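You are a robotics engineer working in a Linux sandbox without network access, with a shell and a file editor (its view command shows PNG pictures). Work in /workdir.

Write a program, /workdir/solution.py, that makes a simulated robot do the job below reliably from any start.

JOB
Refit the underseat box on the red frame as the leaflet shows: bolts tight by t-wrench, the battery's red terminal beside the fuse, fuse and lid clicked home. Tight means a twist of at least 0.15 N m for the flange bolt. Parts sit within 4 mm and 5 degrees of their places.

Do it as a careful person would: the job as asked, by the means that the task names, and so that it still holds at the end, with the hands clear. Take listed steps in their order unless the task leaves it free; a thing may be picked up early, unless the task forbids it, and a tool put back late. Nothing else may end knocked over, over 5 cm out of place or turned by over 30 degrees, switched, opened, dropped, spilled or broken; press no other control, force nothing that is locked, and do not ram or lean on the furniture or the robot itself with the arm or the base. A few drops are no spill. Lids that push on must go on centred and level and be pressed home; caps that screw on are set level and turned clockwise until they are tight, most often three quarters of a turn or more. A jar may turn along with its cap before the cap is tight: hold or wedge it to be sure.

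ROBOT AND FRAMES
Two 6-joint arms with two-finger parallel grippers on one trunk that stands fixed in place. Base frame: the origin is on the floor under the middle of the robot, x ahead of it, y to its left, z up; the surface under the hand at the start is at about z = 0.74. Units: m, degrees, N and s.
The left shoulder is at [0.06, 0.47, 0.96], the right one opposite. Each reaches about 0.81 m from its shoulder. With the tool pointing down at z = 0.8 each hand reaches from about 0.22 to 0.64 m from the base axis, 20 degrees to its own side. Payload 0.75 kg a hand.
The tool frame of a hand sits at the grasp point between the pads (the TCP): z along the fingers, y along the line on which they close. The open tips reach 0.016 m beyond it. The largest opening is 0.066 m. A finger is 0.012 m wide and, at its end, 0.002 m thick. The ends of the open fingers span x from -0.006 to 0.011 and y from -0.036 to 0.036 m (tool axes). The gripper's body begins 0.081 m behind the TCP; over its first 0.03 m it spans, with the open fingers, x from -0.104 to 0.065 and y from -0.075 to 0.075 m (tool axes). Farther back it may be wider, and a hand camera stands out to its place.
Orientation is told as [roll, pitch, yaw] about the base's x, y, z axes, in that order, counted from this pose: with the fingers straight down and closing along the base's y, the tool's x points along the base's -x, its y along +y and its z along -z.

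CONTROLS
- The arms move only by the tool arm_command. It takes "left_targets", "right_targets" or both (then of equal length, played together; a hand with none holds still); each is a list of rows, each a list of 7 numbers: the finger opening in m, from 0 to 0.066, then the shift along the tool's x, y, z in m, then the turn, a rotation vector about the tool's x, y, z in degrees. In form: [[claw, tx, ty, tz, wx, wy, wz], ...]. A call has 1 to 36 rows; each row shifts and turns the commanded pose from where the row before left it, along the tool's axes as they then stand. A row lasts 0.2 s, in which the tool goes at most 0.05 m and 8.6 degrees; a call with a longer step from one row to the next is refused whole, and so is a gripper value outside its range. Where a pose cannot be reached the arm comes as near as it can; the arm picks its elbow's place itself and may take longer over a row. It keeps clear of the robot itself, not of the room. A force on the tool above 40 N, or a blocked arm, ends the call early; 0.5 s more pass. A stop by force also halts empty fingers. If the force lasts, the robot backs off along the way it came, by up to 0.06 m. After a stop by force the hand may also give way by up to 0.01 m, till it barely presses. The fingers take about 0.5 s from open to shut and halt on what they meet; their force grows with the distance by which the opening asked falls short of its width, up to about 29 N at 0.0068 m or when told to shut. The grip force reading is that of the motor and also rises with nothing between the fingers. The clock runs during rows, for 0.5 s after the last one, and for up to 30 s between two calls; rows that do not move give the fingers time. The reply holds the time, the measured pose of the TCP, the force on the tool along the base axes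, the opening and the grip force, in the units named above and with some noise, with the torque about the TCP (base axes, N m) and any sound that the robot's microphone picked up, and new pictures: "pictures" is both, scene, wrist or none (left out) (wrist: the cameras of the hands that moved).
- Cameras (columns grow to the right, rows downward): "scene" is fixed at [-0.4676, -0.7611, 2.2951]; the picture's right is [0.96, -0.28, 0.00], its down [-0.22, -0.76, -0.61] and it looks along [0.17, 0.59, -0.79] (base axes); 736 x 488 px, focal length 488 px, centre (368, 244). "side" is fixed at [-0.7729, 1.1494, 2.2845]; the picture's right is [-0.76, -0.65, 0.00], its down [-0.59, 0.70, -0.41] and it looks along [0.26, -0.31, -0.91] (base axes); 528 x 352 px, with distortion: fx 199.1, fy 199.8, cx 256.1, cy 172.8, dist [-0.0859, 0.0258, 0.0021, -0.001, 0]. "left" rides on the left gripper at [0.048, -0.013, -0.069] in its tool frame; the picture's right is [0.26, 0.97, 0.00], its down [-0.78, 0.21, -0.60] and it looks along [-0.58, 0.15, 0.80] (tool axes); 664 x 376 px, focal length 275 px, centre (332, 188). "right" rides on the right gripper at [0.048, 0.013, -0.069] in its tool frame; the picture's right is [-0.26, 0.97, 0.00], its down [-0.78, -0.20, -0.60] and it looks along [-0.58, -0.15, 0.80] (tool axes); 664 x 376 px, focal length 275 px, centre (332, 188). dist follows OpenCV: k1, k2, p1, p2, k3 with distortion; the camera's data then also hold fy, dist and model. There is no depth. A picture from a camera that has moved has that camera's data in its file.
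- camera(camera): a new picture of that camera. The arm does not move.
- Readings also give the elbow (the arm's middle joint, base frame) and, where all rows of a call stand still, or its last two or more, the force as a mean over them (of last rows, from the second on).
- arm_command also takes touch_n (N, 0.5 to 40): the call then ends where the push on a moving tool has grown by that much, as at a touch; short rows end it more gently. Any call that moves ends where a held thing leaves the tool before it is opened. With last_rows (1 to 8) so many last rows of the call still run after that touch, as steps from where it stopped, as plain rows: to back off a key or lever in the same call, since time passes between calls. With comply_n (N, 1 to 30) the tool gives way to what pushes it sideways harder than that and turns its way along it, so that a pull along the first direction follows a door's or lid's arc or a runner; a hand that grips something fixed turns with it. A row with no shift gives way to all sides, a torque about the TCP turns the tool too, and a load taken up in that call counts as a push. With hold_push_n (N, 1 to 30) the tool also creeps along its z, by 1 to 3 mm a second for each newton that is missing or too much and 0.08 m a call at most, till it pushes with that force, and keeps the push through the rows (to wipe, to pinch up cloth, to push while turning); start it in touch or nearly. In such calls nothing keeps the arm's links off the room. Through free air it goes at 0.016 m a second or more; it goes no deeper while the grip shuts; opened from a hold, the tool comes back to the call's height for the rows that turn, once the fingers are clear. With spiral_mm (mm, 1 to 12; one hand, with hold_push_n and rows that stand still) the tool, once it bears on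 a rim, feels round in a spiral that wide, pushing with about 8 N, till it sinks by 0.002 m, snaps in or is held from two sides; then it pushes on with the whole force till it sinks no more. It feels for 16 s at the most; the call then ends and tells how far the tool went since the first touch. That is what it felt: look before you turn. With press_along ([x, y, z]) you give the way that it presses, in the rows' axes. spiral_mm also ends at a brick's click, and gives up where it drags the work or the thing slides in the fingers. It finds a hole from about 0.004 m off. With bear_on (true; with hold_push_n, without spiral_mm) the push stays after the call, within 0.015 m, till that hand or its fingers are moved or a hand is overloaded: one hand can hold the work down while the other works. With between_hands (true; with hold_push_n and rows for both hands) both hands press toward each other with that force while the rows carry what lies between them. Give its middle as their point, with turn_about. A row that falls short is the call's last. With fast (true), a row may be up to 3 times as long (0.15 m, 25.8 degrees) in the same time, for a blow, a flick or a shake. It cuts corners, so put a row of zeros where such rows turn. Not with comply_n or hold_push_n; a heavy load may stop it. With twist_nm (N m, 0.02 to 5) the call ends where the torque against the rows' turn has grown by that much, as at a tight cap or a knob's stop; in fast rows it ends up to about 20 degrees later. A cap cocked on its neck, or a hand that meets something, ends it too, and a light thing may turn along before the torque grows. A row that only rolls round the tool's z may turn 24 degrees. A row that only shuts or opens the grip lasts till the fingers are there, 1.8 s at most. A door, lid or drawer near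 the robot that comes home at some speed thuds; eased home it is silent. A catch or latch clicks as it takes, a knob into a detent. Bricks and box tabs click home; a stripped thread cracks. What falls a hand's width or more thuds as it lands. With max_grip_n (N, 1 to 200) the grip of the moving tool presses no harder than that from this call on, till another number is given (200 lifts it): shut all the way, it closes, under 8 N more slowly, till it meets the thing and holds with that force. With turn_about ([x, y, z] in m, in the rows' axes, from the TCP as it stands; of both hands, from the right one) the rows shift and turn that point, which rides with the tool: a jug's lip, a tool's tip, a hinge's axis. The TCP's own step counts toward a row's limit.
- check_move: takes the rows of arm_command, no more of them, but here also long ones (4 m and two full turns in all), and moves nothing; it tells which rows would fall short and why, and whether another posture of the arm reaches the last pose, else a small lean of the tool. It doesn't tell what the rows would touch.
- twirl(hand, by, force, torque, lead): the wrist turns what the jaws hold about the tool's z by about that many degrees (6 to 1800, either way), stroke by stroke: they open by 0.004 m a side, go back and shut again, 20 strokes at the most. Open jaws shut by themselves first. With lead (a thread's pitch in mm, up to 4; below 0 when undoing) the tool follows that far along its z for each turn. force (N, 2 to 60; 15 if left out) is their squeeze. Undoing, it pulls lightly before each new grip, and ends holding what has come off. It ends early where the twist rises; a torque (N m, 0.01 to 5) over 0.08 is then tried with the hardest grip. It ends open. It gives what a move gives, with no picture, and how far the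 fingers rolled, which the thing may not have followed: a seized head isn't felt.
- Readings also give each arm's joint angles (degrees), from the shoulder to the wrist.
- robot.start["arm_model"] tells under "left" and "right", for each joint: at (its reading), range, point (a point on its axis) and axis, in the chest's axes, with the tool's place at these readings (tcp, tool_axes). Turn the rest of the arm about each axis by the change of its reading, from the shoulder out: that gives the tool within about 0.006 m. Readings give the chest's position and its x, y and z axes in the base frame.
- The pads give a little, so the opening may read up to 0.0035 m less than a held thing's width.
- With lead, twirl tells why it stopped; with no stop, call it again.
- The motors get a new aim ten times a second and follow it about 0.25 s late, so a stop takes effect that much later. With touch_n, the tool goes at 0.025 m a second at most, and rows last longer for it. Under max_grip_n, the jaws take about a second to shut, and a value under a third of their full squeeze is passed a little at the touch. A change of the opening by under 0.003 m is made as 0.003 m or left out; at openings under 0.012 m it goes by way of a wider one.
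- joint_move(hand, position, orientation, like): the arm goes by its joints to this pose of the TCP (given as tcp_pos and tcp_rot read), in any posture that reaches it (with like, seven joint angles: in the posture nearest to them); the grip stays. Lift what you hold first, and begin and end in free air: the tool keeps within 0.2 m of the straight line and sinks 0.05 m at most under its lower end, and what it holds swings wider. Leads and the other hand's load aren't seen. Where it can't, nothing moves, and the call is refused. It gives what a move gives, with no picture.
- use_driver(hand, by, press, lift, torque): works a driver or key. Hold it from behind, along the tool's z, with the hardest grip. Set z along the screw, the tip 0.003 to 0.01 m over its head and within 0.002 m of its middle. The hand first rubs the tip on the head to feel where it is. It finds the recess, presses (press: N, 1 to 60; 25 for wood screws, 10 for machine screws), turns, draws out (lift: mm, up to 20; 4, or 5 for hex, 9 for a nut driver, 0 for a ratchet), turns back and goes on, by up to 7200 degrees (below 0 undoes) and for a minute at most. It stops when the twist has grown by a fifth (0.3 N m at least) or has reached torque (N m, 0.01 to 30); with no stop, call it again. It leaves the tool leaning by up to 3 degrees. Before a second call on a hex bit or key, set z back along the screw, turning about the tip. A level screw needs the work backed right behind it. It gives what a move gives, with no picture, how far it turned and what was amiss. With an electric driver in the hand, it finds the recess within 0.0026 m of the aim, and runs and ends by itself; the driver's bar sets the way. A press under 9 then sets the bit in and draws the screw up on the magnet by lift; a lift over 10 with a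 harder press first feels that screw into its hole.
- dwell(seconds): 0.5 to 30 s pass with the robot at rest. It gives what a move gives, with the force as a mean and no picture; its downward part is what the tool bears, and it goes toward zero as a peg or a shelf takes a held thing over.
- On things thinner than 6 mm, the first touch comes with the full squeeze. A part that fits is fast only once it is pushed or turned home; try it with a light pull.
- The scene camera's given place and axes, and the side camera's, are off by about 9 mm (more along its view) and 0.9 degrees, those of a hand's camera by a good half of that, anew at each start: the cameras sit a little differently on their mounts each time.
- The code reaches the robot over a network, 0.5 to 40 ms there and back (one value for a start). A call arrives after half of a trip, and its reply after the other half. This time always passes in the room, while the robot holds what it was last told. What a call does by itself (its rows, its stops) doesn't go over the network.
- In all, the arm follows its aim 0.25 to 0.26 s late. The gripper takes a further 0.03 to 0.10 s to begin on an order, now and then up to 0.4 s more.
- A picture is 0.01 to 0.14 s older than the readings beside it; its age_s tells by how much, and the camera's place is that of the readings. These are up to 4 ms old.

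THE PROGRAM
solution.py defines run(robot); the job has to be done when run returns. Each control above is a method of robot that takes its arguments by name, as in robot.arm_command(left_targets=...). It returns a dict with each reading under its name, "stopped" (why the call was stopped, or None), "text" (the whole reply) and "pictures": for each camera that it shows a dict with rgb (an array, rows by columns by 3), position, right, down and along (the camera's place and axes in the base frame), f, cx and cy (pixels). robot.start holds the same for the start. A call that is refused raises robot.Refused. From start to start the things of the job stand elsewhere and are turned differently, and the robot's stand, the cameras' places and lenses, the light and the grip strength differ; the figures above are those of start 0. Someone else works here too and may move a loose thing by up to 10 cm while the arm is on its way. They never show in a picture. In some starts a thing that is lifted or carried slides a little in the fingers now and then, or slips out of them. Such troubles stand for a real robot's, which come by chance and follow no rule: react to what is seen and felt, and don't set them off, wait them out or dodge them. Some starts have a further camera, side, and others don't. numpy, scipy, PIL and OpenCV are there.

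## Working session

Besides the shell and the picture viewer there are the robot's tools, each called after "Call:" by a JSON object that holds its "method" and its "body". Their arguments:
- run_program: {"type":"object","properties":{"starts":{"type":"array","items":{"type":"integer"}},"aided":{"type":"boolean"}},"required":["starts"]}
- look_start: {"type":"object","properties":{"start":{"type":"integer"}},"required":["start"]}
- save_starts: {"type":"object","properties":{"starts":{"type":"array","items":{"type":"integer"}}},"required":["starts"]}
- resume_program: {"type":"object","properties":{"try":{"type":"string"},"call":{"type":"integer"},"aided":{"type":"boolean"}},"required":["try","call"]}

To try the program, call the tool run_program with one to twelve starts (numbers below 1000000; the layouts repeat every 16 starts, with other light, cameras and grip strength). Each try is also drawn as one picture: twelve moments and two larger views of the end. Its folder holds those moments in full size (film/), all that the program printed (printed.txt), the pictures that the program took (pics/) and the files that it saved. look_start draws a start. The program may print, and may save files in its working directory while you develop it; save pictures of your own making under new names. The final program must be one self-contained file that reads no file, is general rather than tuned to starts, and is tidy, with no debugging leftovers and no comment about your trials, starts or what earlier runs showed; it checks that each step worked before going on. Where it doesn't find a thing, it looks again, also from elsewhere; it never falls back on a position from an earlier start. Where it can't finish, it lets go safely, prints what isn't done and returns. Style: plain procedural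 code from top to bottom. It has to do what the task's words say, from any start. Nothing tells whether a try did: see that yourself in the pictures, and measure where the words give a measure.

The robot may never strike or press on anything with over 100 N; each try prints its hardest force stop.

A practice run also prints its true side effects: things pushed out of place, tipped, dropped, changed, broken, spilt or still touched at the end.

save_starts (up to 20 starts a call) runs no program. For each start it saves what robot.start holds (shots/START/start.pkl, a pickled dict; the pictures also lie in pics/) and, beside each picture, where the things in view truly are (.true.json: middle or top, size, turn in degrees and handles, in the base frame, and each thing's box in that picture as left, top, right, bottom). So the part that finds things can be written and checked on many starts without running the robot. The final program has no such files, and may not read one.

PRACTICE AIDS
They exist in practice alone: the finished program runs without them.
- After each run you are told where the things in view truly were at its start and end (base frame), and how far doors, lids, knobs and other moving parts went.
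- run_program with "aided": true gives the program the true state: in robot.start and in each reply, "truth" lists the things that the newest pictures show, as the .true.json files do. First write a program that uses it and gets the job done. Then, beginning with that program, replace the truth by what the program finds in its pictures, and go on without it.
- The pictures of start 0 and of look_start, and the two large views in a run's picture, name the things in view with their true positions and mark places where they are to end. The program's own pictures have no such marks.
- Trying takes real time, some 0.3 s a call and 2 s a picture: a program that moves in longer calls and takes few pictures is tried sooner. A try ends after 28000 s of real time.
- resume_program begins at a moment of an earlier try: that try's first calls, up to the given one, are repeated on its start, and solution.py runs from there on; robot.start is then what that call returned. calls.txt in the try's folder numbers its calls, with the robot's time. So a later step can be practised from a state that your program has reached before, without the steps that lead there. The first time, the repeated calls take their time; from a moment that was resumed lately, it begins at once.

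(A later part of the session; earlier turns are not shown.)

```bash
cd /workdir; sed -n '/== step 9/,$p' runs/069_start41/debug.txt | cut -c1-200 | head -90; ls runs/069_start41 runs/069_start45
```

```text
== step 9 tightening bolt 3 call 1061 t 2131.0 cpu 272 pics 297 15:44:36
   wrench [360.2   0.3 937.4] tilt 0.7 az -106.2 yaw 101.1 0.34 | TRUE off [-0.  -0.7 -0.6] yaw 101 tilt 0
   wrench [360.1   0.6 939.2] tilt 0.8 az -87.7 yaw 101.1 0.43 | TRUE off [ 0.2 -0.5  1.2] yaw 101 tilt 0
   settle True 2 [ 0.2 -0.2  0.3] [-0.1  0.1 -0.2]
   sweep -26.1733252193806 99.8266747806194
   wrench [ 306.1 -286.5  945.3] tilt 0.4 az 127.6 yaw 71.8 0.44 | TRUE off [-0.3 -1.   0.3] yaw 72 tilt 0
   settle True 1 [ 0.2 -0.6 -0.3] [ 0.1  0.2 -0.3]
   feel 1 [ 1.  -0.3  4.7] tilt 1.0 az 135.0 yaw 0.4 | TRUE off [ 0.4 -0.6  0.4] yaw 87 tilt 0
   feel -2 [ 2.3 -1.4  4.7] tilt 1.5 az 138.7 yaw -0.0 | TRUE off [ 0.2 -0.   0.3] yaw 86 tilt 0
   watch [-0.1 -0.7  0.5] 0.06 [np.float64(0.197)]
   wrench [ 303.1 -287.   896.2] tilt 1.6 az 23.5 yaw 56.7 0.47 | TRUE off [-0.8 -1.1  0.2] yaw 57 tilt 1
   settle True 6 [-0.2 -0.2 -0.2] [ 0.1 -0.5  0.2]
   enter 0 0 0 [ 2.4 -2.3  7. ] tilt 1.8 az 163.3 yaw -0.2 | TRUE off [ 0.3 -0.7  2.6] yaw 57 tilt 1
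   wrench [ 301.1 -289.3  881.2] tilt 3.0 az 33.5 yaw 56.1 0.46 | TRUE off [-1.3 -0.9 -0.9] yaw 57 tilt 3
   settle False 6 [-0.7 -0.2 -1.6] [-0.5  0.4  0.5]
   enter -0.6 0 0 [1.9 0.1 6.6] tilt 1.8 az 156.8 yaw -0.0 | TRUE off [-1.1 -0.5  1.2] yaw 57 tilt 1
   wrench [ 301.2 -286.2  882.7] tilt 3.0 az 19.6 yaw 56.5 0.47 | TRUE off [-0.8 -0.7 -0.4] yaw 57 tilt 3
   settle False 6 [0.4 0.  0.3] [ 0.   0.5 -0.5]
   enter -0.6 -1.0 0 [ 0.4 -2.7  6. ] tilt 2.3 az 154.3 yaw -0.2 | TRUE off [ 0.7 -0.6  0.6] yaw 57 tilt 1
   wrench [ 302.8 -285.7  884.3] tilt 1.7 az 10.9 yaw 56.5 0.46 | TRUE off [ 0.2 -0.2  0.3] yaw 57 tilt 2
   settle True 6 [-0.2 -0.2  0.1] [-0.2  0.3 -0.5]
 ['traced', 'tighten', 'engage', 'enter', 'line']
Trouble: a straight move is out of reach of the right arm
   sweep -26.1733252193806 99.8266747806194
   wrench [ 305.6 -285.1  944.4] tilt 0.2 az 13.5 yaw 72.5 0.41 | TRUE off [-1.1 -1.   0.4] yaw 73 tilt 0
   settle True 1 [-0.  -0.5 -1. ] [-0.2  0.5 -0.5]
 ['traced', 'tighten', 'engage', 'feel_head', 'line']
Trouble: a straight move is out of reach of the right arm
   sweep -26.1733252193806 99.8266747806194
   wrench [ 308.3 -285.1  944.7] tilt 0.7 az -149.7 yaw 72.8 0.4 | TRUE off [-0.6 -0.7 -0.4] yaw 73 tilt 1
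   settle False 3 [ 0.9 -0.5  1.4] [-0.  -0.1 -0.7]
 ['traced', 'tighten', 'engage', 'feel_head', 'line']
Trouble: a straight move is out of reach of the right arm
   sweep -26.1733252193806 99.8266747806194
   wrench [ 308.1 -285.3  944.2] tilt 0.6 az -80.8 yaw 72.7 0.44 | TRUE off [ 0.3 -1.1  0.2] yaw 73 tilt 1
   settle True 0 [-0.4 -0.1  0.7] [-0.2  0.1  0.2]
 ['traced', 'tighten', 'engage', 'feel_head', 'line']
Trouble: a straight move is out of reach of the right arm
   sweep -26.1733252193806 99.8266747806194
   wrench [ 306.1 -285.1  943.5] tilt 0.2 az -87.0 yaw 72.7 0.48 | TRUE off [ 0.1 -1.3 -0.5] yaw 73 tilt 0
   settle True 2 [-0.1  0.6  1.1] [ 0.  -0.2  0.6]
 ['traced', 'tighten', 'engage', 'feel_head', 'line']
Trouble: a straight move is out of reach of the right arm
== step 11 the wrench back in its stand call 1186 t 2373.3 cpu 286 pics 330 15:46:44
   wrench [361.3   1.8 934.5] tilt 0.8 az -113.8 yaw 100.8 0.36 | TRUE off [ 0.8 -1.2 -2.5] yaw 101 tilt 1
   [1194 arm_command] left hand out of reach, approached as far as the arm can: row 15 (row 15: the arm can't take that pose from this posture; short by 0.026 m and 6.0 degrees)
   wrench [361.5   1.6 939.4] tilt 0.6 az -117.7 yaw 100.8 0.33 | TRUE off [ 1.1 -1.1  2.4] yaw 101 tilt 1
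   settle True 2 [0.7 0.2 0.5] [ 0.3 -0.1  0.1]
   wrench [295.6 388.2 861. ] tilt 0.8 az 115.7 yaw 86.3 0.35 | TRUE off [ 0.1  0.3 -0. ] yaw 87 tilt 1
   watch [ 0.3  0.1 -0.3] 0.43 [np.float64(0.288)]
   wrench [293.9 389.1 816.5] tilt 1.6 az 88.4 yaw 86.3 0.43 | TRUE off [-0.   2.3  0.4] yaw 87 tilt 0
   settle True 6 [-0.  -0.1 -0.9] [-0.1 -0.1 -0.1]
   enter 0 0 0 [ 0.4  0.6 41.9] tilt 0.2 az 116.0 yaw 0.2 | TRUE off [0.5 3.1 0. ] yaw 87 tilt 2
   in stand [0.7 1.1 1.4] tilt 0.4 az 125.5 yaw 0.2 | TRUE off [-0.3  2.3 -0.4] yaw 87 tilt 2
   wrench [295.8 389.7 750.6] tilt 0.6 az -85.1 yaw 86.6 0.41 | TRUE off [ 1.9 -1.1  2.6] yaw 87 tilt 0
== step -1 end call 1230 t 2462.8 cpu 292 pics 343 15:47:27
Not done: tightening bolt 3, tightening bolt 4, the wrench back in its stand, the battery, the fuse, the lid
RESULT t 2482.9 cpu 292 calls 1235 pics 343 troubles ['a straight move is out of reach of the right arm', 'a straight move is out of reach of the right arm', 'a straight move is out of reach of the ri
runs/069_start41:
calls.txt
ck_00.pkl
ck_01.pkl
ck_02.pkl
ck_03.pkl
ck_04.pkl
ck_05.pkl
ck_06.pkl
ck_07.pkl
ck_08.pkl
ck_09.pkl
ck_11.pkl
debug.txt
fail_1140.pkl
fail_1151.pkl
fail_1163.pkl
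fail_1172.pkl
fail_1184.pkl
film
film.png
log.pkl
pics
printed.txt
solution.py

runs/069_start45:
calls.txt
ck_00.pkl
ck_01.pkl
ck_02.pkl
ck_03.pkl
ck_04.pkl
ck_05.pkl
ck_06.pkl
debug.txt
fail_517.pkl
fail_535.pkl
fail_553.pkl
fail_571.pkl
fail_589.pkl
film
film.png
log.pkl
pics
printed.txt
solution.py
```

```bash
cd /workdir; cut -c1-220 runs/069_start45/debug.txt | grep -v settle | head -120
```

```text
== step 0 finding the things call 3 t 2.6 cpu 1 pics 0 15:20:30
   found frame [494.1  50.2 740.7] tilt 0.1 az 44.3 yaw -90.2 0.43
   found box [ 467.3 -344.   740.3] tilt 0.1 az 69.7 yaw -19.2 0.46
   found battery [605.2 329.5 739.9] tilt 0.1 az 139.4 yaw -71.0 0.47
   found lid [596.6 517.3 740.8] tilt 0.0 az -9.0 yaw 160.1 0.43
   found rack [383.8 394.9 740.3] tilt 0.0 az -56.5 yaw -0.1 0.47
   found wrench [393.6 539.9 748.8] tilt 0.1 az -150.0 yaw -179.8 0.38
   speck fuse [514. 190. 749.] [509.1 202.6 756.2] tilt 82.1 az -61.9 yaw -55.1 0.88 | TRUE off [-1.  -0.3  0.5] yaw 119 tilt 87
   speck bolt 1 [360. 493. 749.] [363.7 498.6 755.7] tilt 106.1 az -93.1 yaw 23.4 0.33 | none
   speck bolt 1 [399. 282. 749.] [396.2 283.  747.8] tilt 104.0 az -4.5 yaw 107.1 0.53 | TRUE off [-1.3  0.1  0.9] yaw -118 tilt 106
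   speck bolt 1 [408. 296. 749.] [396.1 283.7 747.8] tilt 99.0 az 1.3 yaw -161.6 0.5 | TRUE off [-1.4  0.7  0.9] yaw -118 tilt 106
   speck bolt 1 [422. 368. 749.] [422.4 367.7 749.3] tilt 179.0 az 150.8 yaw -58.3 0.52 | TRUE off [-0.6 -0.3  0.8] yaw -1 tilt 180
   speck bolt 1 [402. 463. 749.] [402.  462.1 755.5] tilt 97.8 az 101.7 yaw -73.5 0.55 | TRUE off [-0.9  0.6  0.5] yaw 101 tilt 100
   speck bolt 1 [368. 246. 749.] [365.8 247.5 760. ] tilt 176.8 az -49.6 yaw -87.7 0.26 | none
   speck bolt 1 [492. 348. 749.] [491.8 349.6 746.5] tilt 103.0 az -74.1 yaw 37.1 0.43 | TRUE off [-1.4  0.  -0.4] yaw -136 tilt 106
   speck bolt 1 [372. 562. 749.] [370.6 568.1 754.2] tilt 108.2 az -87.6 yaw 28.5 0.26 | none
   speck bolt 1 [ 479. -592.  749.] [ 476.5 -591.7  747.5] tilt 50.7 az 159.3 yaw 158.5 0.32 | none
   speck bolt 1 [416. 516. 749.] [423.4 510.3 754.3] tilt 104.2 az 6.6 yaw 119.3 0.25 | none
   speck bolt 1 [366. 509. 749.] [373.8 506.8 754.6] tilt 105.5 az -90.9 yaw 86.8 0.3 | none
   speck bolt 1 [ 510. -357.  749.] [ 503.4 -345.5  751.8] tilt 109.9 az 69.5 yaw -171.7 0.29 | none
   speck bolt 1 [416. 503. 749.] [423.4 510.  754.6] tilt 103.5 az 7.4 yaw 119.7 0.24 | none
   speck bolt 1 [635. 536. 749.] [626.9 542.1 751.2] tilt 105.6 az -109.5 yaw 5.5 0.19 | none
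   speck bolt 1 [ 482. -609.  749.] [ 494.5 -603.8  747.4] tilt 53.5 az 144.6 yaw 146.9 0.26 | none
   speck bolt 1 [ 554. -376.  749.] [ 559.8 -372.9  751.2] tilt 67.7 az -24.0 yaw 12.6 0.27 | none
   speck bolt 1 [603. 548. 749.] [611.5 547.8 750.9] tilt 105.1 az -111.6 yaw 1.8 0.16 | none
   speck bolt 1 [ 544. -369.  749.] [ 551.3 -365.6  751.5] tilt 99.8 az -108.8 yaw 69.1 0.26 | none
   speck bolt 1 [356. 291. 749.] [367.6 291.  754.4] tilt 104.6 az 90.4 yaw -156.3 0.16 | none
   speck bolt 1 [610. 475. 749.] [603.8 476.9 750.6] tilt 96.9 az 70.8 yaw -117.1 0.14 | none
   speck bolt 1 [420. 573. 749.] [422.2 573.1 753.7] tilt 64.9 az -17.6 yaw 13.8 0.21 | none
   speck bolt 1 [ 490. -353.  749.] [ 494.1 -345.9  751.6] tilt 100.4 az -111.7 yaw 56.3 0.26 | none
   speck bolt 1 [580. 486. 749.] [581.7 489.6 749.8] tilt 98.1 az 156.6 yaw -19.8 0.2 | none
   speck bolt 1 [ 363. -153.  749.] [ 358.6 -141.2  758.2] tilt 98.8 az 179.6 yaw -5.9 0.25 | none
   speck bolt 1 [ 249. -543.  749.] [ 250.3 -539.8  745.8] tilt 65.2 az 76.6 yaw 104.8 0.24 | none
   speck bolt 1 [619. 246. 749.] [612.9 257.4 756.9] tilt 108.8 az 83.5 yaw -155.7 0.21 | none
   speck bolt 1 [ 506. -129.  749.] [ 516.1 -139.6  759. ] tilt 51.0 az 14.6 yaw 15.7 0.09 | none
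   speck bolt 1 [ 468. -570.  749.] [ 465.3 -579.8  746.5] tilt 98.9 az -124.5 yaw 55.3 0.22 | none
   speck bolt 1 [ 735. -542.  749.] [ 728.  -550.4  746.8] tilt 99.3 az -88.1 yaw 80.0 0.24 | none
== step 1 the box on the frame call 150 t 389.2 cpu 109 pics 68 15:28:07
   see fuse [508.6 203.4 756.4] tilt 87.8 az -60.9 yaw -48.2 0.9 | TRUE off [-1.1  0.5 -0.9] yaw 119 tilt 87
   see battery [605.1 329.6 739.8] tilt 0.1 az -175.7 yaw -70.4 0.48 | TRUE off [-1.   0.6 -3.9] yaw -71 tilt 0
   pre fuse left [517.7 180.3 769.1] tilt 154.1 az 61.9 yaw -85.7 [-0.2  1.  -0. ] 0.38 | TRUE off [-1.5  1.4 -1. ] yaw 119 tilt 87
   put down fuse [269.1 147.2 747. ] tilt 87.0 az 60.0 yaw 60.0
   ring [-1.4 -0.  -0.1] 0.4
   ring [-0.3 -1.2 -0.8] 0.32
   see box [ 466.7 -344.4  739.3] tilt 0.1 az -26.0 yaw -19.6 0.48 | TRUE off [-1.2 -0.5  1.5] yaw -19 tilt 0
   pre box right [ 454.3 -446.8  833.7] tilt 149.6 az 147.1 yaw 157.4 [ 1.1  1.6 -0.1] 0.57 | TRUE off [-0.1  1.3  1.4] yaw -19 tilt 0
   hold box [ -2.4 -11.3  -9.7] tilt 5.8 az 93.6 yaw 2.8 0.47 0.0038 tilt 6 | TRUE off [-0.6 -1.5  3.3] yaw -17 tilt 7
   hold box [ 0.7  0.6 -2. ] tilt 1.1 az 96.5 yaw -0.4 0.47 0.0038 tilt 5 | TRUE off [ 0.2 -0.6  2. ] yaw -90 tilt 5
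   box at 0.135 [  0.8  -0.  136.4] tilt 0.4 az 92.1 yaw -0.2 strain 11.831021816016747
   hold box [-1.7 -0.5  0.8] tilt 0.2 az 7.0 yaw 0.6 0.47 0.0038 tilt 1 | TRUE off [ 0.1 -0.   2.1] yaw -90 tilt 1
   box at 0.122 [  0.8   0.6 120.7] tilt 0.2 az 153.1 yaw 0.1 strain 11.849039514106346
   hold box [1.  0.3 0.1] tilt 0.1 az -58.3 yaw -0.1 0.48 0.0038 tilt 0 | TRUE off [-0.2 -0.4  2.8] yaw -90 tilt 1
   box at 0.075 [ 0.6 -1.  75.4] tilt 0.1 az -150.8 yaw 0.1 strain 11.91671408477152
   hold box [-0.2  0.3 -0.1] tilt 0.4 az 164.7 yaw -0.2 0.48 0.0038 tilt 0 | TRUE off [0.3 0.1 1.6] yaw -90 tilt 1
   box at 0.045 [-0.9  0.8 44.6] tilt 0.2 az 37.5 yaw -0.3 strain 12.00245284363972
   box at 0.025 [-0.5 -0.  25.5] tilt 0.3 az 23.1 yaw -0.1 [0.0, -0.5, -6.6]
   box at 0.006 [-1.3  1.7 11. ] tilt 0.5 az -12.5 yaw -0.1 [-1.6, -2.9, -6.4]
   box [494.6  50.1 753.9] tilt 0.2 az -3.0 yaw -90.2 0.53 | TRUE off [-1.2  0.1  2.1] yaw -90 tilt 0
== step 2 lining up the box call 252 t 630.6 cpu 137 pics 100 15:30:19
   ring [ 1.9 -0.3  0.3] 0.47
   ring [ 1.1 -0.  -0.5] 0.51
   line up {np.float64(-1.0): array([-1.9,  0.3, -0. ]), np.float64(1.0): array([-1.1,  0. ,  0. ])}
   box [494.8  49.7 754. ] tilt 0.1 az 14.0 yaw -90.3 0.51 | TRUE off [-1.1 -0.3  2.2] yaw -90 tilt 0
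   ring [-0.3  0.1 -0.1] 0.48
   ring [ 0.6  0.2 -0.6] 0.49
   line up {np.float64(-1.0): array([ 0.3, -0.1,  0. ]), np.float64(1.0): array([-0.6, -0.2,  0. ])}
== step 3 starting bolt 1 call 300 t 729.0 cpu 139 pics 115 15:30:51
   ring [-2.5  0.4 -0. ] 0.5
   see bolt 1 [401.5 461.8 755.4] tilt 97.6 az 100.4 yaw -87.6 0.5 | TRUE off [-1.5  0.3  0.4] yaw 101 tilt 100
   see battery [605.1 329.5 740.4] tilt 0.2 az 147.4 yaw -70.4 0.49 | TRUE off [-1.   0.6 -3.3] yaw -71 tilt 0
   see lid [595.9 517.4 740.8] tilt 0.1 az 106.5 yaw 159.7 0.39 | TRUE off [-1.   0.4  0.8] yaw 160 tilt 0
   pre bolt 1 left [401.6 460.9 766.4] tilt 171.6 az 100.4 yaw 100.4 [-0.2  0.1 -0.1] 0.28 | TRUE off [-1.6  0.5  0.4] yaw 101 tilt 100
   put down bolt 1 [278.5 430.8 747.8] tilt 106.0 az -80.0 yaw 100.0
   see bolt 1 [277.8 429.5 747.3] tilt 106.0 az -77.6 yaw 38.6 0.56 | TRUE off [-0.3  0.9  0.5] yaw -138 tilt 107
   pre bolt 1 left [280.2 418.7 756. ] tilt 129.0 az 102.4 yaw -77.6 [ 0.1 -0.7 -0.2] 0.31 | TRUE off [-0.2  0.2  0.3] yaw -138 tilt 107
   hold bolt 1 [-0.  -0.1 -0.7] tilt 5.0 az 139.3 yaw 0.2 0.35 0.0125 tilt 102 | TRUE off [-0.9  0.3  0. ] yaw -139 tilt 105
   hold bolt 1 [-0.1  0.1 -0.5] tilt 1.9 az -119.5 yaw -0.0 0.46 0.0125 tilt 2 | TRUE off [-0.5  0.6 -0.2] yaw -108 tilt 3
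   enter 0 0 0 [ 0.7 -0.3 -0.4] tilt 0.4 az 89.8 yaw -0.2 | TRUE off [-0.9  0.3 -1.1] yaw -107 tilt 0
   turned [ 0.9  0.1 -0.5] tilt 0.3 az 132.4 yaw 5.2 | TRUE off [-0.6  0.2 -1.2] yaw -146 tilt 0
   started [ 0.1 -0.3  0.5] tilt 2.5 az 66.1 yaw 34.3 0.32 | TRUE off [-1.5 -0.2 -0.2] yaw -146 tilt 0
== step 4 starting bolt 2 call 366 t 865.8 cpu 162 pics 134 15:32:36
   ring [-2.7  1.2  0.8] 0.51
   see bolt 2 [396.7 282.9 747.3] tilt 101.4 az -0.7 yaw 107.7 0.54 | TRUE off [-0.8 -0.1  0.4] yaw -118 tilt 106
   see battery [605.5 329.8 740.5] tilt 0.3 az 152.5 yaw -70.7 0.47 | TRUE off [-0.7  0.9 -3.2] yaw -71 tilt 0
   pre bolt 2 left [396.1 284.5 759.6] tilt 160.0 az -89.6 yaw 89.1 [ 0.  -0.3  0. ] 0.19 | TRUE off [-0.8 -0.4  0.4] yaw -118 tilt 106
   put down bolt 2 [278.  266.6 747.8] tilt 106.0 az -80.0 yaw 100.0
   see bolt 2 [278.1 268.8 747.3] tilt 106.2 az -86.0 yaw 29.0 0.54 | TRUE off [0.1 0.3 0.4] yaw 163 tilt 106
   pre bolt 2 left [278.8 259.2 756.9] tilt 136.8 az 94.0 yaw -86.0 [-0.6 -0.3 -0. ] 0.28 | TRUE off [-0.5 -0.   0.4] yaw 163 tilt 106
   hold bolt 2 [-0.2 -0.1 -0.4] tilt 2.6 az 119.3 yaw 0.1 0.35 0.0125 tilt 105 | TRUE off [-0.9 -0.3  0.1] yaw 163 tilt 105
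   hold bolt 2 [ 0.2  0.2 -0.5] tilt 0.6 az -133.5 yaw -0.0 0.49 0.0125 tilt 1 | TRUE off [-1.2  0.2 -0.6] yaw -90 tilt 1
   enter 0 0 0 [0.2 0.1 1. ] tilt 0.1 az 175.9 yaw -0.0 | TRUE off [-1.6  0.3 -0.1] yaw -90 tilt 2
   turned [ 1.1  1.7 -1.8] tilt 0.7 az -5.7 yaw -99.3 | TRUE off [-0.7  2.1 -1.9] yaw -136 tilt 0
   started [ 0.7 -0.5  0.2] tilt 1.7 az 86.5 yaw 45.0 0.35 | TRUE off [-1.1 -0.1  0.1] yaw -136 tilt 0
== step 5 starting bolt 3 call 428 t 994.8 cpu 185 pics 151 15:34:15
   ring [-0.2 -0.6 -0.4] 0.5
   see bolt 3 [422.6 367.5 748.6] tilt 177.7 az 27.6 yaw -179.6 0.78 | TRUE off [-0.4 -0.5  0.1] yaw -1 tilt 180
   see battery [605.2 329.4 740.8] tilt 0.1 az 140.0 yaw -70.7 0.45 | TRUE off [-0.9  0.4 -2.8] yaw -71 tilt 0
   see lid [596.4 517.5 740.7] tilt 0.1 az 124.6 yaw 159.8 0.44 | TRUE off [-0.5  0.5  0.7] yaw 160 tilt 0
   pre bolt 3 left [432.6 368.8 752.4] tilt 139.2 az -173.3 yaw -171.7 [-0.1 -0.1 -0. ] 0.52 | TRUE off [-0.5 -0.6  0.1] yaw -1 tilt 180
   put down bolt 3 [439.7 369.9 747.8] tilt 106.0 az 40.0 yaw -140.0
   see bolt 3 [440.6 368.2 747.5] tilt 105.3 az 44.8 yaw 159.1 0.51 | TRUE off [-0.8 -0.2  0.6] yaw -20 tilt 107
   see battery [604.8 329.5 740.3] tilt 0.2 az 147.0 yaw -70.6 0.43 | TRUE off [-1.3  0.5 -3.4] yaw -71 tilt 0
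   see lid [596.3 517.2 740.6] tilt 0.1 az -163.4 yaw 159.7 0.43 | TRUE off [-0.6  0.1  0.6] yaw 160 tilt 0
   pre bolt 3 left [448.3 375.8 756.3] tilt 129.7 az -135.2 yaw 44.8 [ 0.2  0.4 -0. ] 0.36 | TRUE off [-0.5  0.2  0.5] yaw -20 tilt 107
   hold bolt 3 [ 0.4 -0.  -0.2] tilt 2.6 az 149.8 yaw 0.1 0.34 0.0125 tilt 103 | TRUE off [-0.8  0.3  0. ] yaw -22 tilt 105
   hold bolt 3 [ 0.1  0.1 -0.7] tilt 1.5 az 178.7 yaw 0.0 0.47 0.0125 tilt 2 | TRUE off [-0.8  0.1  0.3] yaw -165 tilt 2
   enter 0 0 0 [ 0.7 -0.  -0.3] tilt 0.4 az 176.5 yaw -0.1 | TRUE off [-0.3 -0.3 -1.1] yaw -164 tilt 0
   turned [ 0.3 -0.6 -0.2] tilt 0.3 az -137.4 yaw -55.3 | TRUE off [-0.6 -0.7 -1. ] yaw 157 tilt 0
   started [0.1 0.1 0.1] tilt 3.8 az -124.3 yaw 33.4 0.31 | TRUE off [-0.9 -0.  -0.7] yaw 157 tilt 0
== step 6 starting bolt 4 call 502 t 1157.3 cpu 207 pics 174 15:35:50
   ring [-0.1  0.5 -0.2] 0.5
   see bolt 4 [492.  349.5 746.5] tilt 103.4 az -72.3 yaw 39.5 0.41 | TRUE off [-1.1 -0.  -0.4] yaw -136 tilt 106
   see battery [605.2 329.1 740.6] tilt 0.3 az 168.5 yaw -71.3 0.45 | TRUE off [-1.   0.1 -3.1] yaw -71 tilt 0
   see lid [596.8 517.1 740.8] tilt 0.0 az -163.0 yaw 159.8 0.44 | TRUE off [-0.1  0.   0.8] yaw 160 tilt 0
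 ['traced', 'start_bolt', 'fetch', 'plan']
Trouble: no hand can bring the bolt 4 to its place
   ring [-0.1  0.6 -0.6] 0.48
   see bolt 4 [492.  350.  747.7] tilt 106.4 az -76.5 yaw 43.8 0.47 | TRUE off [-1.1  0.4  0.8] yaw -136 tilt 106
   see battery [606.4 328.1 740.5] tilt 0.4 az 143.8 yaw -72.2 0.46 | TRUE off [ 0.2 -0.7 -3.2] yaw -71 tilt 0
   see lid [596.6 517.3 740.9] tilt 0.1 az -141.0 yaw 159.8 0.45 | TRUE off [-0.3  0.3  0.9] yaw 160 tilt 0
```

```bash
cd /workdir; cat dev/off.py; cat src/p3.py
```

```text
"offline access to the program's functions"
import pickle,sys,glob,time,json
for _f in sorted(glob.glob('/workdir/src/p*.py')): exec(compile(open(_f).read(),_f,'exec'))
exec(open('/workdir/dev/c0.py').read().split('def cal0')[0])
np.set_printoptions(precision=4,suppress=True,linewidth=200)
class Dummy:
    def __init__(s,n): s.start=pickle.load(open(f'/workdir/shots/{n}/start.pkl','rb'))
    Refused=RuntimeError
    def joint_move(s,**k): return s.start
def cal0():
    for h in HANDS: ARM[h]['base'],ARM[h]['offsets'],ARM[h]['mount']=[np.array(a) for a in CAL0[h]]
begin(Dummy(0));cal0()
def rundir(run): return glob.glob('/workdir/runs/%03d_*'%int(run))[0] if str(run).isdigit() else '/workdir/runs/'+run
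def oldviews(run,calls=None):
    L=pickle.load(open(rundir(run)+'/log.pkl','rb'));V=[]
    for i,(n,kw,e,cmd) in enumerate(L):
        if 't' in e: NOW['read']=e
        for h,p in e.get('pictures',{}).items():
            if h in HANDS and (calls is None or i in calls): V.append(place_view(dict(hand=h,rgb=p['rgb'],q=joints(h),gap=opening(h),call=i)))
    return V
def gam(im,g=0.7): return (255*(im/255)**g).astype(np.uint8)
def overlay(v,model,T,size=300,margin=12,g=0.8,solids=(),col=(0,255,0)):
    P,n,w=seen_edges(v,model,T,solids);al=project(v['camera'],at(T,model['points']))
    c=np.clip((al.min(0)+al.max(0))/2,0,[663,375]);r=min(np.ptp(al,axis=0).max()/2+margin,330);s=size/(2*r)
    M=np.array([[s,0,size/2-s*c[0]],[0,s,size/2-s*c[1]]])
    im=cv2.warpAffine(gam(v['rgb'],g),M,(size,size),flags=cv2.INTER_CUBIC)
    for p in project(v['camera'],P)*s+M[:,2]: cv2.circle(im,tuple(np.clip(p*4,-9999,9999).round().astype(int).tolist()),4,col,-1,shift=2)
    return im
def sheet(ims,cols=4,sc=1,labels=None,out='/workdir/tmp/a.png'):
    ims=[cv2.resize(np.ascontiguousarray(i),None,fx=sc,fy=sc,interpolation=cv2.INTER_AREA if sc<1 else cv2.INTER_CUBIC) for i in ims]
    h=max(i.shape[0] for i in ims);w=max(i.shape[1] for i in ims)
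    M=np.zeros((h*((len(ims)+cols-1)//cols),w*cols,3),np.uint8)
    for j,i in enumerate(ims):
        if i.ndim==2: i=np.dstack([i]*3)
        i=i.copy()
        if labels is not None: cv2.putText(i,str(labels[j]),(3,14),0,0.5,(255,255,0),1)
        M[(j//cols)*h:(j//cols)*h+i.shape[0],(j%cols)*w:(j%cols)*w+i.shape[1]]=i
    cv2.imwrite(out,M[:,:,::-1])
def desc(T): return '%s tilt %.1f az %.1f yaw %.1f'%((T[:3,3]*1000).round(1),slant(T[:3,2]),bearing(T[:3,2]),bearing(T[:3,0]))
def load(run,only=None):
    D=pickle.load(open(rundir(run)+'/log.pkl','rb'));ARM.update(D['arm']);[ARM[h].setdefault('bias',np.zeros(3)) for h in HANDS];WORLD.clear();WORLD.update(D['world']);NOW.update(D['now'])
    PLACE.clear();PLACE.update(D.get('place',{}));TENSORS.clear();NOW['extra']=D.get('extra')
    F=sorted((f for f in glob.glob(rundir(run)+'/pics/*t.png')),key=lambda f:int(f.split('/')[-1].split('_')[0]))[-len(D['pics']):]
    for i,v in enumerate(D['pics']):
        v['number']=(run,i)
        if 'rgb' not in v and (only is None or only(v)): v['rgb']=cv2.imread(F[i])[:,:,::-1].copy();assert v['hand'] in F[i]
        if 'rgb' in v: v['free']=free_pixels(v['hand'],v['gap'])
    return D['pics'],D['log']
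def views0():
    "the 153 calibrated views of start 0 before anything was moved"
    V,R,*_=pickle.load(open('/workdir/tmp/kba_full.pkl','rb'));W=[]
    for v,T in zip(V,R[0]): W.append(dict(hand=v['h'],rgb=v['rgb'],camera=T,gap=v['gap'],free=free_pixels(v['h'],v['gap']),call=len(W)))
    return W
def seeing(V,p,far=0.3,border=40):
    out=[]
    for v in V:
        u=project(v['camera'],p);d=np.linalg.norm(v['camera'][:3,3]-p)
        if d<far and border<u[0]<664-border and border<u[1]<376-border and v['free'][int(u[1]),int(u[0])] and (p-v['camera'][:3,3])@v['camera'][:3,2]>0: out.append((d,len(out),v))
    return [v for _,_,v in sorted(out)]
def fitdims(groups,build,p,spread,steps=(1,0.5,0.25),solids=()):
    "groups: list of [views,T]"
    p=dict(p)
    def sc(p):
        m=build(**p);return np.mean([edge_scores(V,m,T,np.zeros((1,6)),0,solids)[0][0] for V,T in groups])
    for st in steps:
        for g in groups: g[1]=refine(g[0],build(**p),g[1],spread,(1,0,0,0),solids)[0]
        best=sc(p)
        for k in p:
            for d in(st,-st):
                while True:
                    n=dict(p);n[k]+=d;s=sc(n)
                    if s<=best: break
                    p,best=n,s
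        print(p,round(best,4),[desc(g[1]) for g in groups])
    return p
def ortho(v,O,ex,ey,w,h,res):
    W,H=int(w/res),int(h/res);T=v['camera']
    A=np.c_[np.array(ex)*res,np.array(ey)*res,np.array(O)-np.array(ex)*res*(W-1)/2-np.array(ey)*res*(H-1)/2-T[:3,3]]
    return cv2.warpPerspective(v['rgb'],LENS@T[:3,:3].T@A,(W,H),flags=cv2.INTER_CUBIC|cv2.WARP_INVERSE_MAP)
def grid(im,res,step=0.01,c=(0,0),sg=(1,1)):
    im=im.copy();H,W=im.shape[:2]
    us=[[(int(round((k*step-c[ax])*sg[ax]/res+(N-1)/2)),k) for k in range(-200,200)] for ax,N in((0,W),(1,H))]
    for ax,N in((0,W),(1,H)):
        us[ax]=[(u,k) for u,k in us[ax] if 0<=u<N]
        for u,k in us[ax]:
            if k%2==0: cv2.putText(im,str(int(round(k*step*1000))),(u-10,12) if ax==0 else (2,u+4),0,0.35,(0,255,255),1)
    for u,_ in us[0]:
        for w,_ in us[1]: im[w,u]=(0,255,0)
    return im
import builtins
pr=builtins.print
def quiet():
    builtins.print=lambda *a,**k:None;NOW['is']=lambda *a:'';NOW['spy']=lambda *a:''
def restore(run,name):
    "state at a checkpoint (ck_KK) or failure (fail_N)"
    D=pickle.load(open(rundir(run)+'/'+name+'.pkl','rb'))
    ARM.update(D['arm']);WORLD.clear();WORLD.update(D['world']);PLACE.clear();PLACE.update(D['place']);FITTED.clear();FITTED.update(D['fitted']);NOW.update(D['now']);return D
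def topview(x=(0.15,0.8),y=(-0.7,0.7),res=0.001,extra=(),out='/workdir/tmp/a.png'):
    xs,ys=np.arange(x[1],x[0],-res),np.arange(y[1],y[0],-res);im=np.zeros((len(xs),len(ys),3),np.uint8)+30
    for name,bl in WORLD.items():
        for b in bl:
            from scipy.spatial import HalfspaceIntersection
            c=np.linalg.lstsq(b[:3,:3],(b[:3,3]-b[3:,3])/2,rcond=None)[0]
            P=HalfspaceIntersection(b*[1,1,1,-1],c).intersections
            uv=np.int32(np.c_[(y[1]-P[:,1])/res,(x[1]-P[:,0])/res]);cv2.polylines(im,[cv2.convexHull(uv)],True,(int(min(255,80+(P[:,2].max()-0.74)*1500)),200,200))
    for P,col in extra:
        for p in P: cv2.circle(im,(int((y[1]-p[1])/res),int((x[1]-p[0])/res)),1,col,-1)
    cv2.imwrite(out,im[:,:,::-1])


# ------------------------------------------------------------ keeping clear

def block(T, xs, ys, zs):
    """The six faces of a block that spans these ranges (mm) in the frame T."""
    normals = np.r_[T[:3, :3].T, -T[:3, :3].T]
    reach = np.array([xs[1], ys[1], zs[1], -xs[0], -ys[0], -zs[0]]) * MM
    return np.c_[normals, reach + normals @ T[:3, 3]]


def lattice(xs, ys, zs, spacing=20):
    """Points that fill a block with these ranges (mm)."""
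    rows = [np.linspace(a, b, int(np.ceil((b - a) / spacing)) + 1) for a, b in (xs, ys, zs)]
    return np.array(list(product(*rows))) * MM


def finger_outline(depths):
    """Points round one finger at these depths behind its tip (mm); y counts from its pad."""
    points = []
    for d in depths:
        back = np.interp(d, [0, 16, 66, 76, 97], [-2, -7, -29, -29, -22])
        front = np.interp(d, [0, 16, 46, 64, 97], [7.5, 11, 18, 28, 22])
        thick = np.interp(d, [0, 16, 56, 97], [2, 8.5, 25, 26])
        points += product((back, (back + front) / 2, front), (0, thick), [16 - d])
    return np.array(points) * MM


FINGER = finger_outline([0, 4, 8, 13, 19, 26, 35, 45, 56, 66, 80, 95])
GRIPPER = np.r_[lattice((-32, 25), (-75, 75), (-100, -81)), lattice((-104, -80), (-25, 25), (-130, -98)),
                lattice((-70, -50), (-25, 25), (-135, -108)), lattice((43, 65), (-25, 25), (-88, -68))]


def links(h, q):
    """Balls that cover the arm from the shoulder to the back of the gripper."""
    _, points, T = chain(h, actual(h, q))
    stations = points[1], points[2], points[3], at(T, -0.115 * Z)
    return at(ARM[h]['base'], np.concatenate([np.linspace(a, b, n + 1)[1:]
                                              for a, b, n in zip(stations, stations[1:], (6, 10, 3))]))


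def hand_points(gap):
    finger = FINGER + Y * gap / 2
    return np.r_[finger, finger * [1, -1, 1], GRIPPER]


def distances(points, skip=()):
    """How far each point is from the nearest thing."""
    result = np.full(len(points), 1.0) if 'table' in skip else points[:, 2] - NOW['table']
    faces = [b for name, blocks in WORLD.items() if name not in skip for b in blocks]
    if faces:
        faces = np.transpose(faces, (1, 0, 2))
        heights = faces[..., :3] @ points.T - faces[..., 3:]
        result = np.minimum(result, heights.max(0).min(0))
    return result


def clearance(h, q, gap=None, skip=(), tips=0.0):
    """The room that arm, hand and load have at q; the fingertips may come closer by `tips`."""
    T, balls = tool_at(h, q), links(h, q)
    local = np.r_[hand_points(ARM[h]['gap'] if gap is None else gap),
                  ARM[h]['held'][:0 if 'load' in skip else None]]
    points = np.r_[at(T, local), balls]
    allowance = np.r_[tips * np.clip((local[:, 2] + 0.05) / 0.04, 0, 1), np.full(len(balls), -0.037)]
    own = np.r_[points[:len(local)], balls[15:16] * [1, 1, 0]] - SHOULDER[h]
    own[:, 2] = np.maximum(own[:, 2], 0)
    berth = 0.07 if 'shoulder' in skip else 0.11
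    room = min(np.min(distances(points, skip) + allowance), np.linalg.norm(own, axis=1).min() - berth)
    if 'other arm' not in skip:
        g = OTHER[h]
        others = np.r_[links(g, ARM[g]['q'])[6:], at(goal(g), np.r_[hand_points(ARM[g]['gap']), ARM[g]['held']][::5])]
        if np.linalg.norm(others - T[:3, 3], axis=1).min() < 0.4:
            gaps = np.linalg.norm(points[::3, None] - others, axis=2) + np.minimum(allowance[::3, None], 0)
            room = min(room, gaps[:, :13].min() - 0.045, gaps[:, 13:].min() - 0.02)
    return room


def least_room(h, qs, gap=None, skip=(), tips=0.0):
    return -1 if qs is None else min(clearance(h, q, gap, skip, tips) for q in qs)


def parked(h):
    return np.array([-5 * SIDE[h], -35, 115, 0, 85, 0.0])


def posture(h, T, margin=3):
    """The usual posture for a pose of the tool, or None."""
    return solve(h, T, parked(h) * [1, 1, 1, 1, -T[2, 2], 1], margin)


def way_out(h, q, gap, margin, arriving=False):
    """Small steps, upward by preference, that lead from q to where the arm has room, or back from there.
    From inside something they only lead up or back."""
    T, best = tool_at(h, q), (clearance(h, q, gap), [q])
    ways = unit([Z, -T[:3, 2], Z - T[:3, 2] + 1e-6, *[side + rise * Z for side in (X, -X, Y, -Y) for rise in (0, 1)]])
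    fringe, seen = [(0, 0, *best)], {(0, 0, 0)}
    while fringe and best[0] < margin and len(seen) < 300:
        _, _, room, qs = heappop(fringe)
        best, inside = max(best, (room, qs), key=lambda way: way[0]), room < -0.003
        for way in ways[:3 if inside else None] if room < margin and len(qs) < 12 else ():
            U = shift(0.01 * way) @ tool_at(h, qs[-1])
            cell = tuple(np.round((U - T)[:3, 3] / 0.004))
            step = None if cell in seen else solve(h, U, qs[-1], 1)
            seen.add(cell)
            if step is not None and (not arriving or step[1] < qs[-1][1] or may_rise(h, step)):
                left = clearance(h, step, gap)
                if inside or left > min(room, 0.008) - 0.0005:
                    heappush(fringe, (0.002 * len(qs) - left - 0.3 * (U - T)[2, 3], len(seen), left, qs + [step]))
    return best[1]


def waypoints(h, q0, q1):
    """Postures by way of which the arm may get from q0 to q1, starting with these two."""
    nodes = [q0, q1, parked(h)]
    for q in (q0, q1):
        T = tool_at(h, q)
        for rise, back in product((0, 0.04, 0.1, 0.18), (0, 0.05, 0.12)):
            nodes.append(solve(h, up(rise) @ T @ up(-back), q) if rise or back else None)
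        nodes += [np.r_[q[0], parked(h)[1:3], q[3:]], np.r_[q[0], parked(h)[1:5], q[5]]]
        nodes += [q + by * np.array([0, -1, bend, 0, 0.8 - bend, 0]) for by, bend in ((10, 0), (20, 0), (20, 1), (35, 1))]
        for turn, *by in RANDOM.normal((0, 0, 0, 0.12), (80, 0.07, 0.07, 0.06), (40 * (ARM[h]['mass'] > HEAVY), 4)):
            nodes.append(solve(h, shift(by) @ about(at(T, ARM[h]['centre']), rz(turn)) @ T, q))
    nodes += list((q0 + q1) / 2 + RANDOM.normal(0, 1, (30, 6)) * [15, 15, 15, 25, 25, 25] - [0, 15, 0, 0, 0, 0])
    return np.array([q for q in nodes if q is not None and np.all((q > LOWEST) & (q < HIGHEST))])


def route(h, q1, gap=None, margin=0.015, lean=25):
    """A way for the joints to q1 that keeps clear of everything and a load about upright, or None."""
    def slope(q):
        return slant((tool_at(h, q) @ ARM[h]['inside'])[:3, 2]) if ARM[h]['mass'] > 0.1 else 0

    def room(q):
        return -1 if slope(q) > lean else clearance(h, q, gap)

    def free(qs, need):
        return all(room(b) > need and (b[1] > a[1] - 0.1 or may_rise(h, a)) for a, b in zip(qs, qs[1:]))

    def leg(a, b, need):
        qs = straight(h, a, tool_at(h, b)) if ARM[h]['mass'] > HEAVY else None
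        if qs and np.abs(qs[-1] - b).max() < 1 and min(abs(q[4]) for q in qs) > 12 and free([a] + qs, need):
            return qs
        return arc(h, a, b) if free([a] + arc(h, a, b, 0.02, 7), need) else None

    gap, lean = max(ARM[h]['gap'], gap or 0), lean + max(slope(ARM[h]['q']), slope(q1))
    first, last = way_out(h, ARM[h]['q'], gap, margin), way_out(h, q1, gap, margin, True)
    nodes = waypoints(h, first[-1], last[-1])
    cost = np.linalg.norm((nodes[:, None] - nodes) * [1, 1, 1, 0.4, 0.4, 0.2], axis=2) + 10
    rooms, legs = {}, {}
    while True:
        length, before = dijkstra(sparse.csr_matrix(cost), indices=1, return_predecessors=True)
        if np.isinf(length[0]):
            return None
        i, way = 0, first[1:]
        while i != 1:
            j = before[i]
            for k in {i, j} - set(rooms):
                rooms[k] = room(nodes[k])
            if j > 1 and rooms[j] < margin:
                cost[j], cost[:, j] = 0, 0
                break
            if (i, j) not in legs:
                legs[i, j] = leg(nodes[i], nodes[j], min(margin, rooms[i] - MM, rooms[j] - MM))
            if legs[i, j] is None:
                cost[j, i] = 0
                break
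            way += legs[i, j] + [nodes[j]] * int(j != 1)
            i = j
        else:
            return way + last[::-1]


def travel(h, q, gap=None):
    if q is None:
        raise Failed('a place is out of reach of the %s arm' % h)
    heavy = ARM[h]['mass'] > HEAVY
    for margin, lean in zip((0.05, 0.035, 0.035, 0.02) if heavy else (0.015, 0.015, 0.01, 0.006), (8, 8, 15, 25)):
        way = route(h, q, gap, margin, lean if heavy else 25)
        if way is not None and follow(h, way, gap):
            return learn(h)
    raise Failed('there is no free way for the %s arm' % h)


def park(h):
    if np.abs(ARM[h]['q'] - parked(h)).max() > 2:
        travel(h, parked(h))
```

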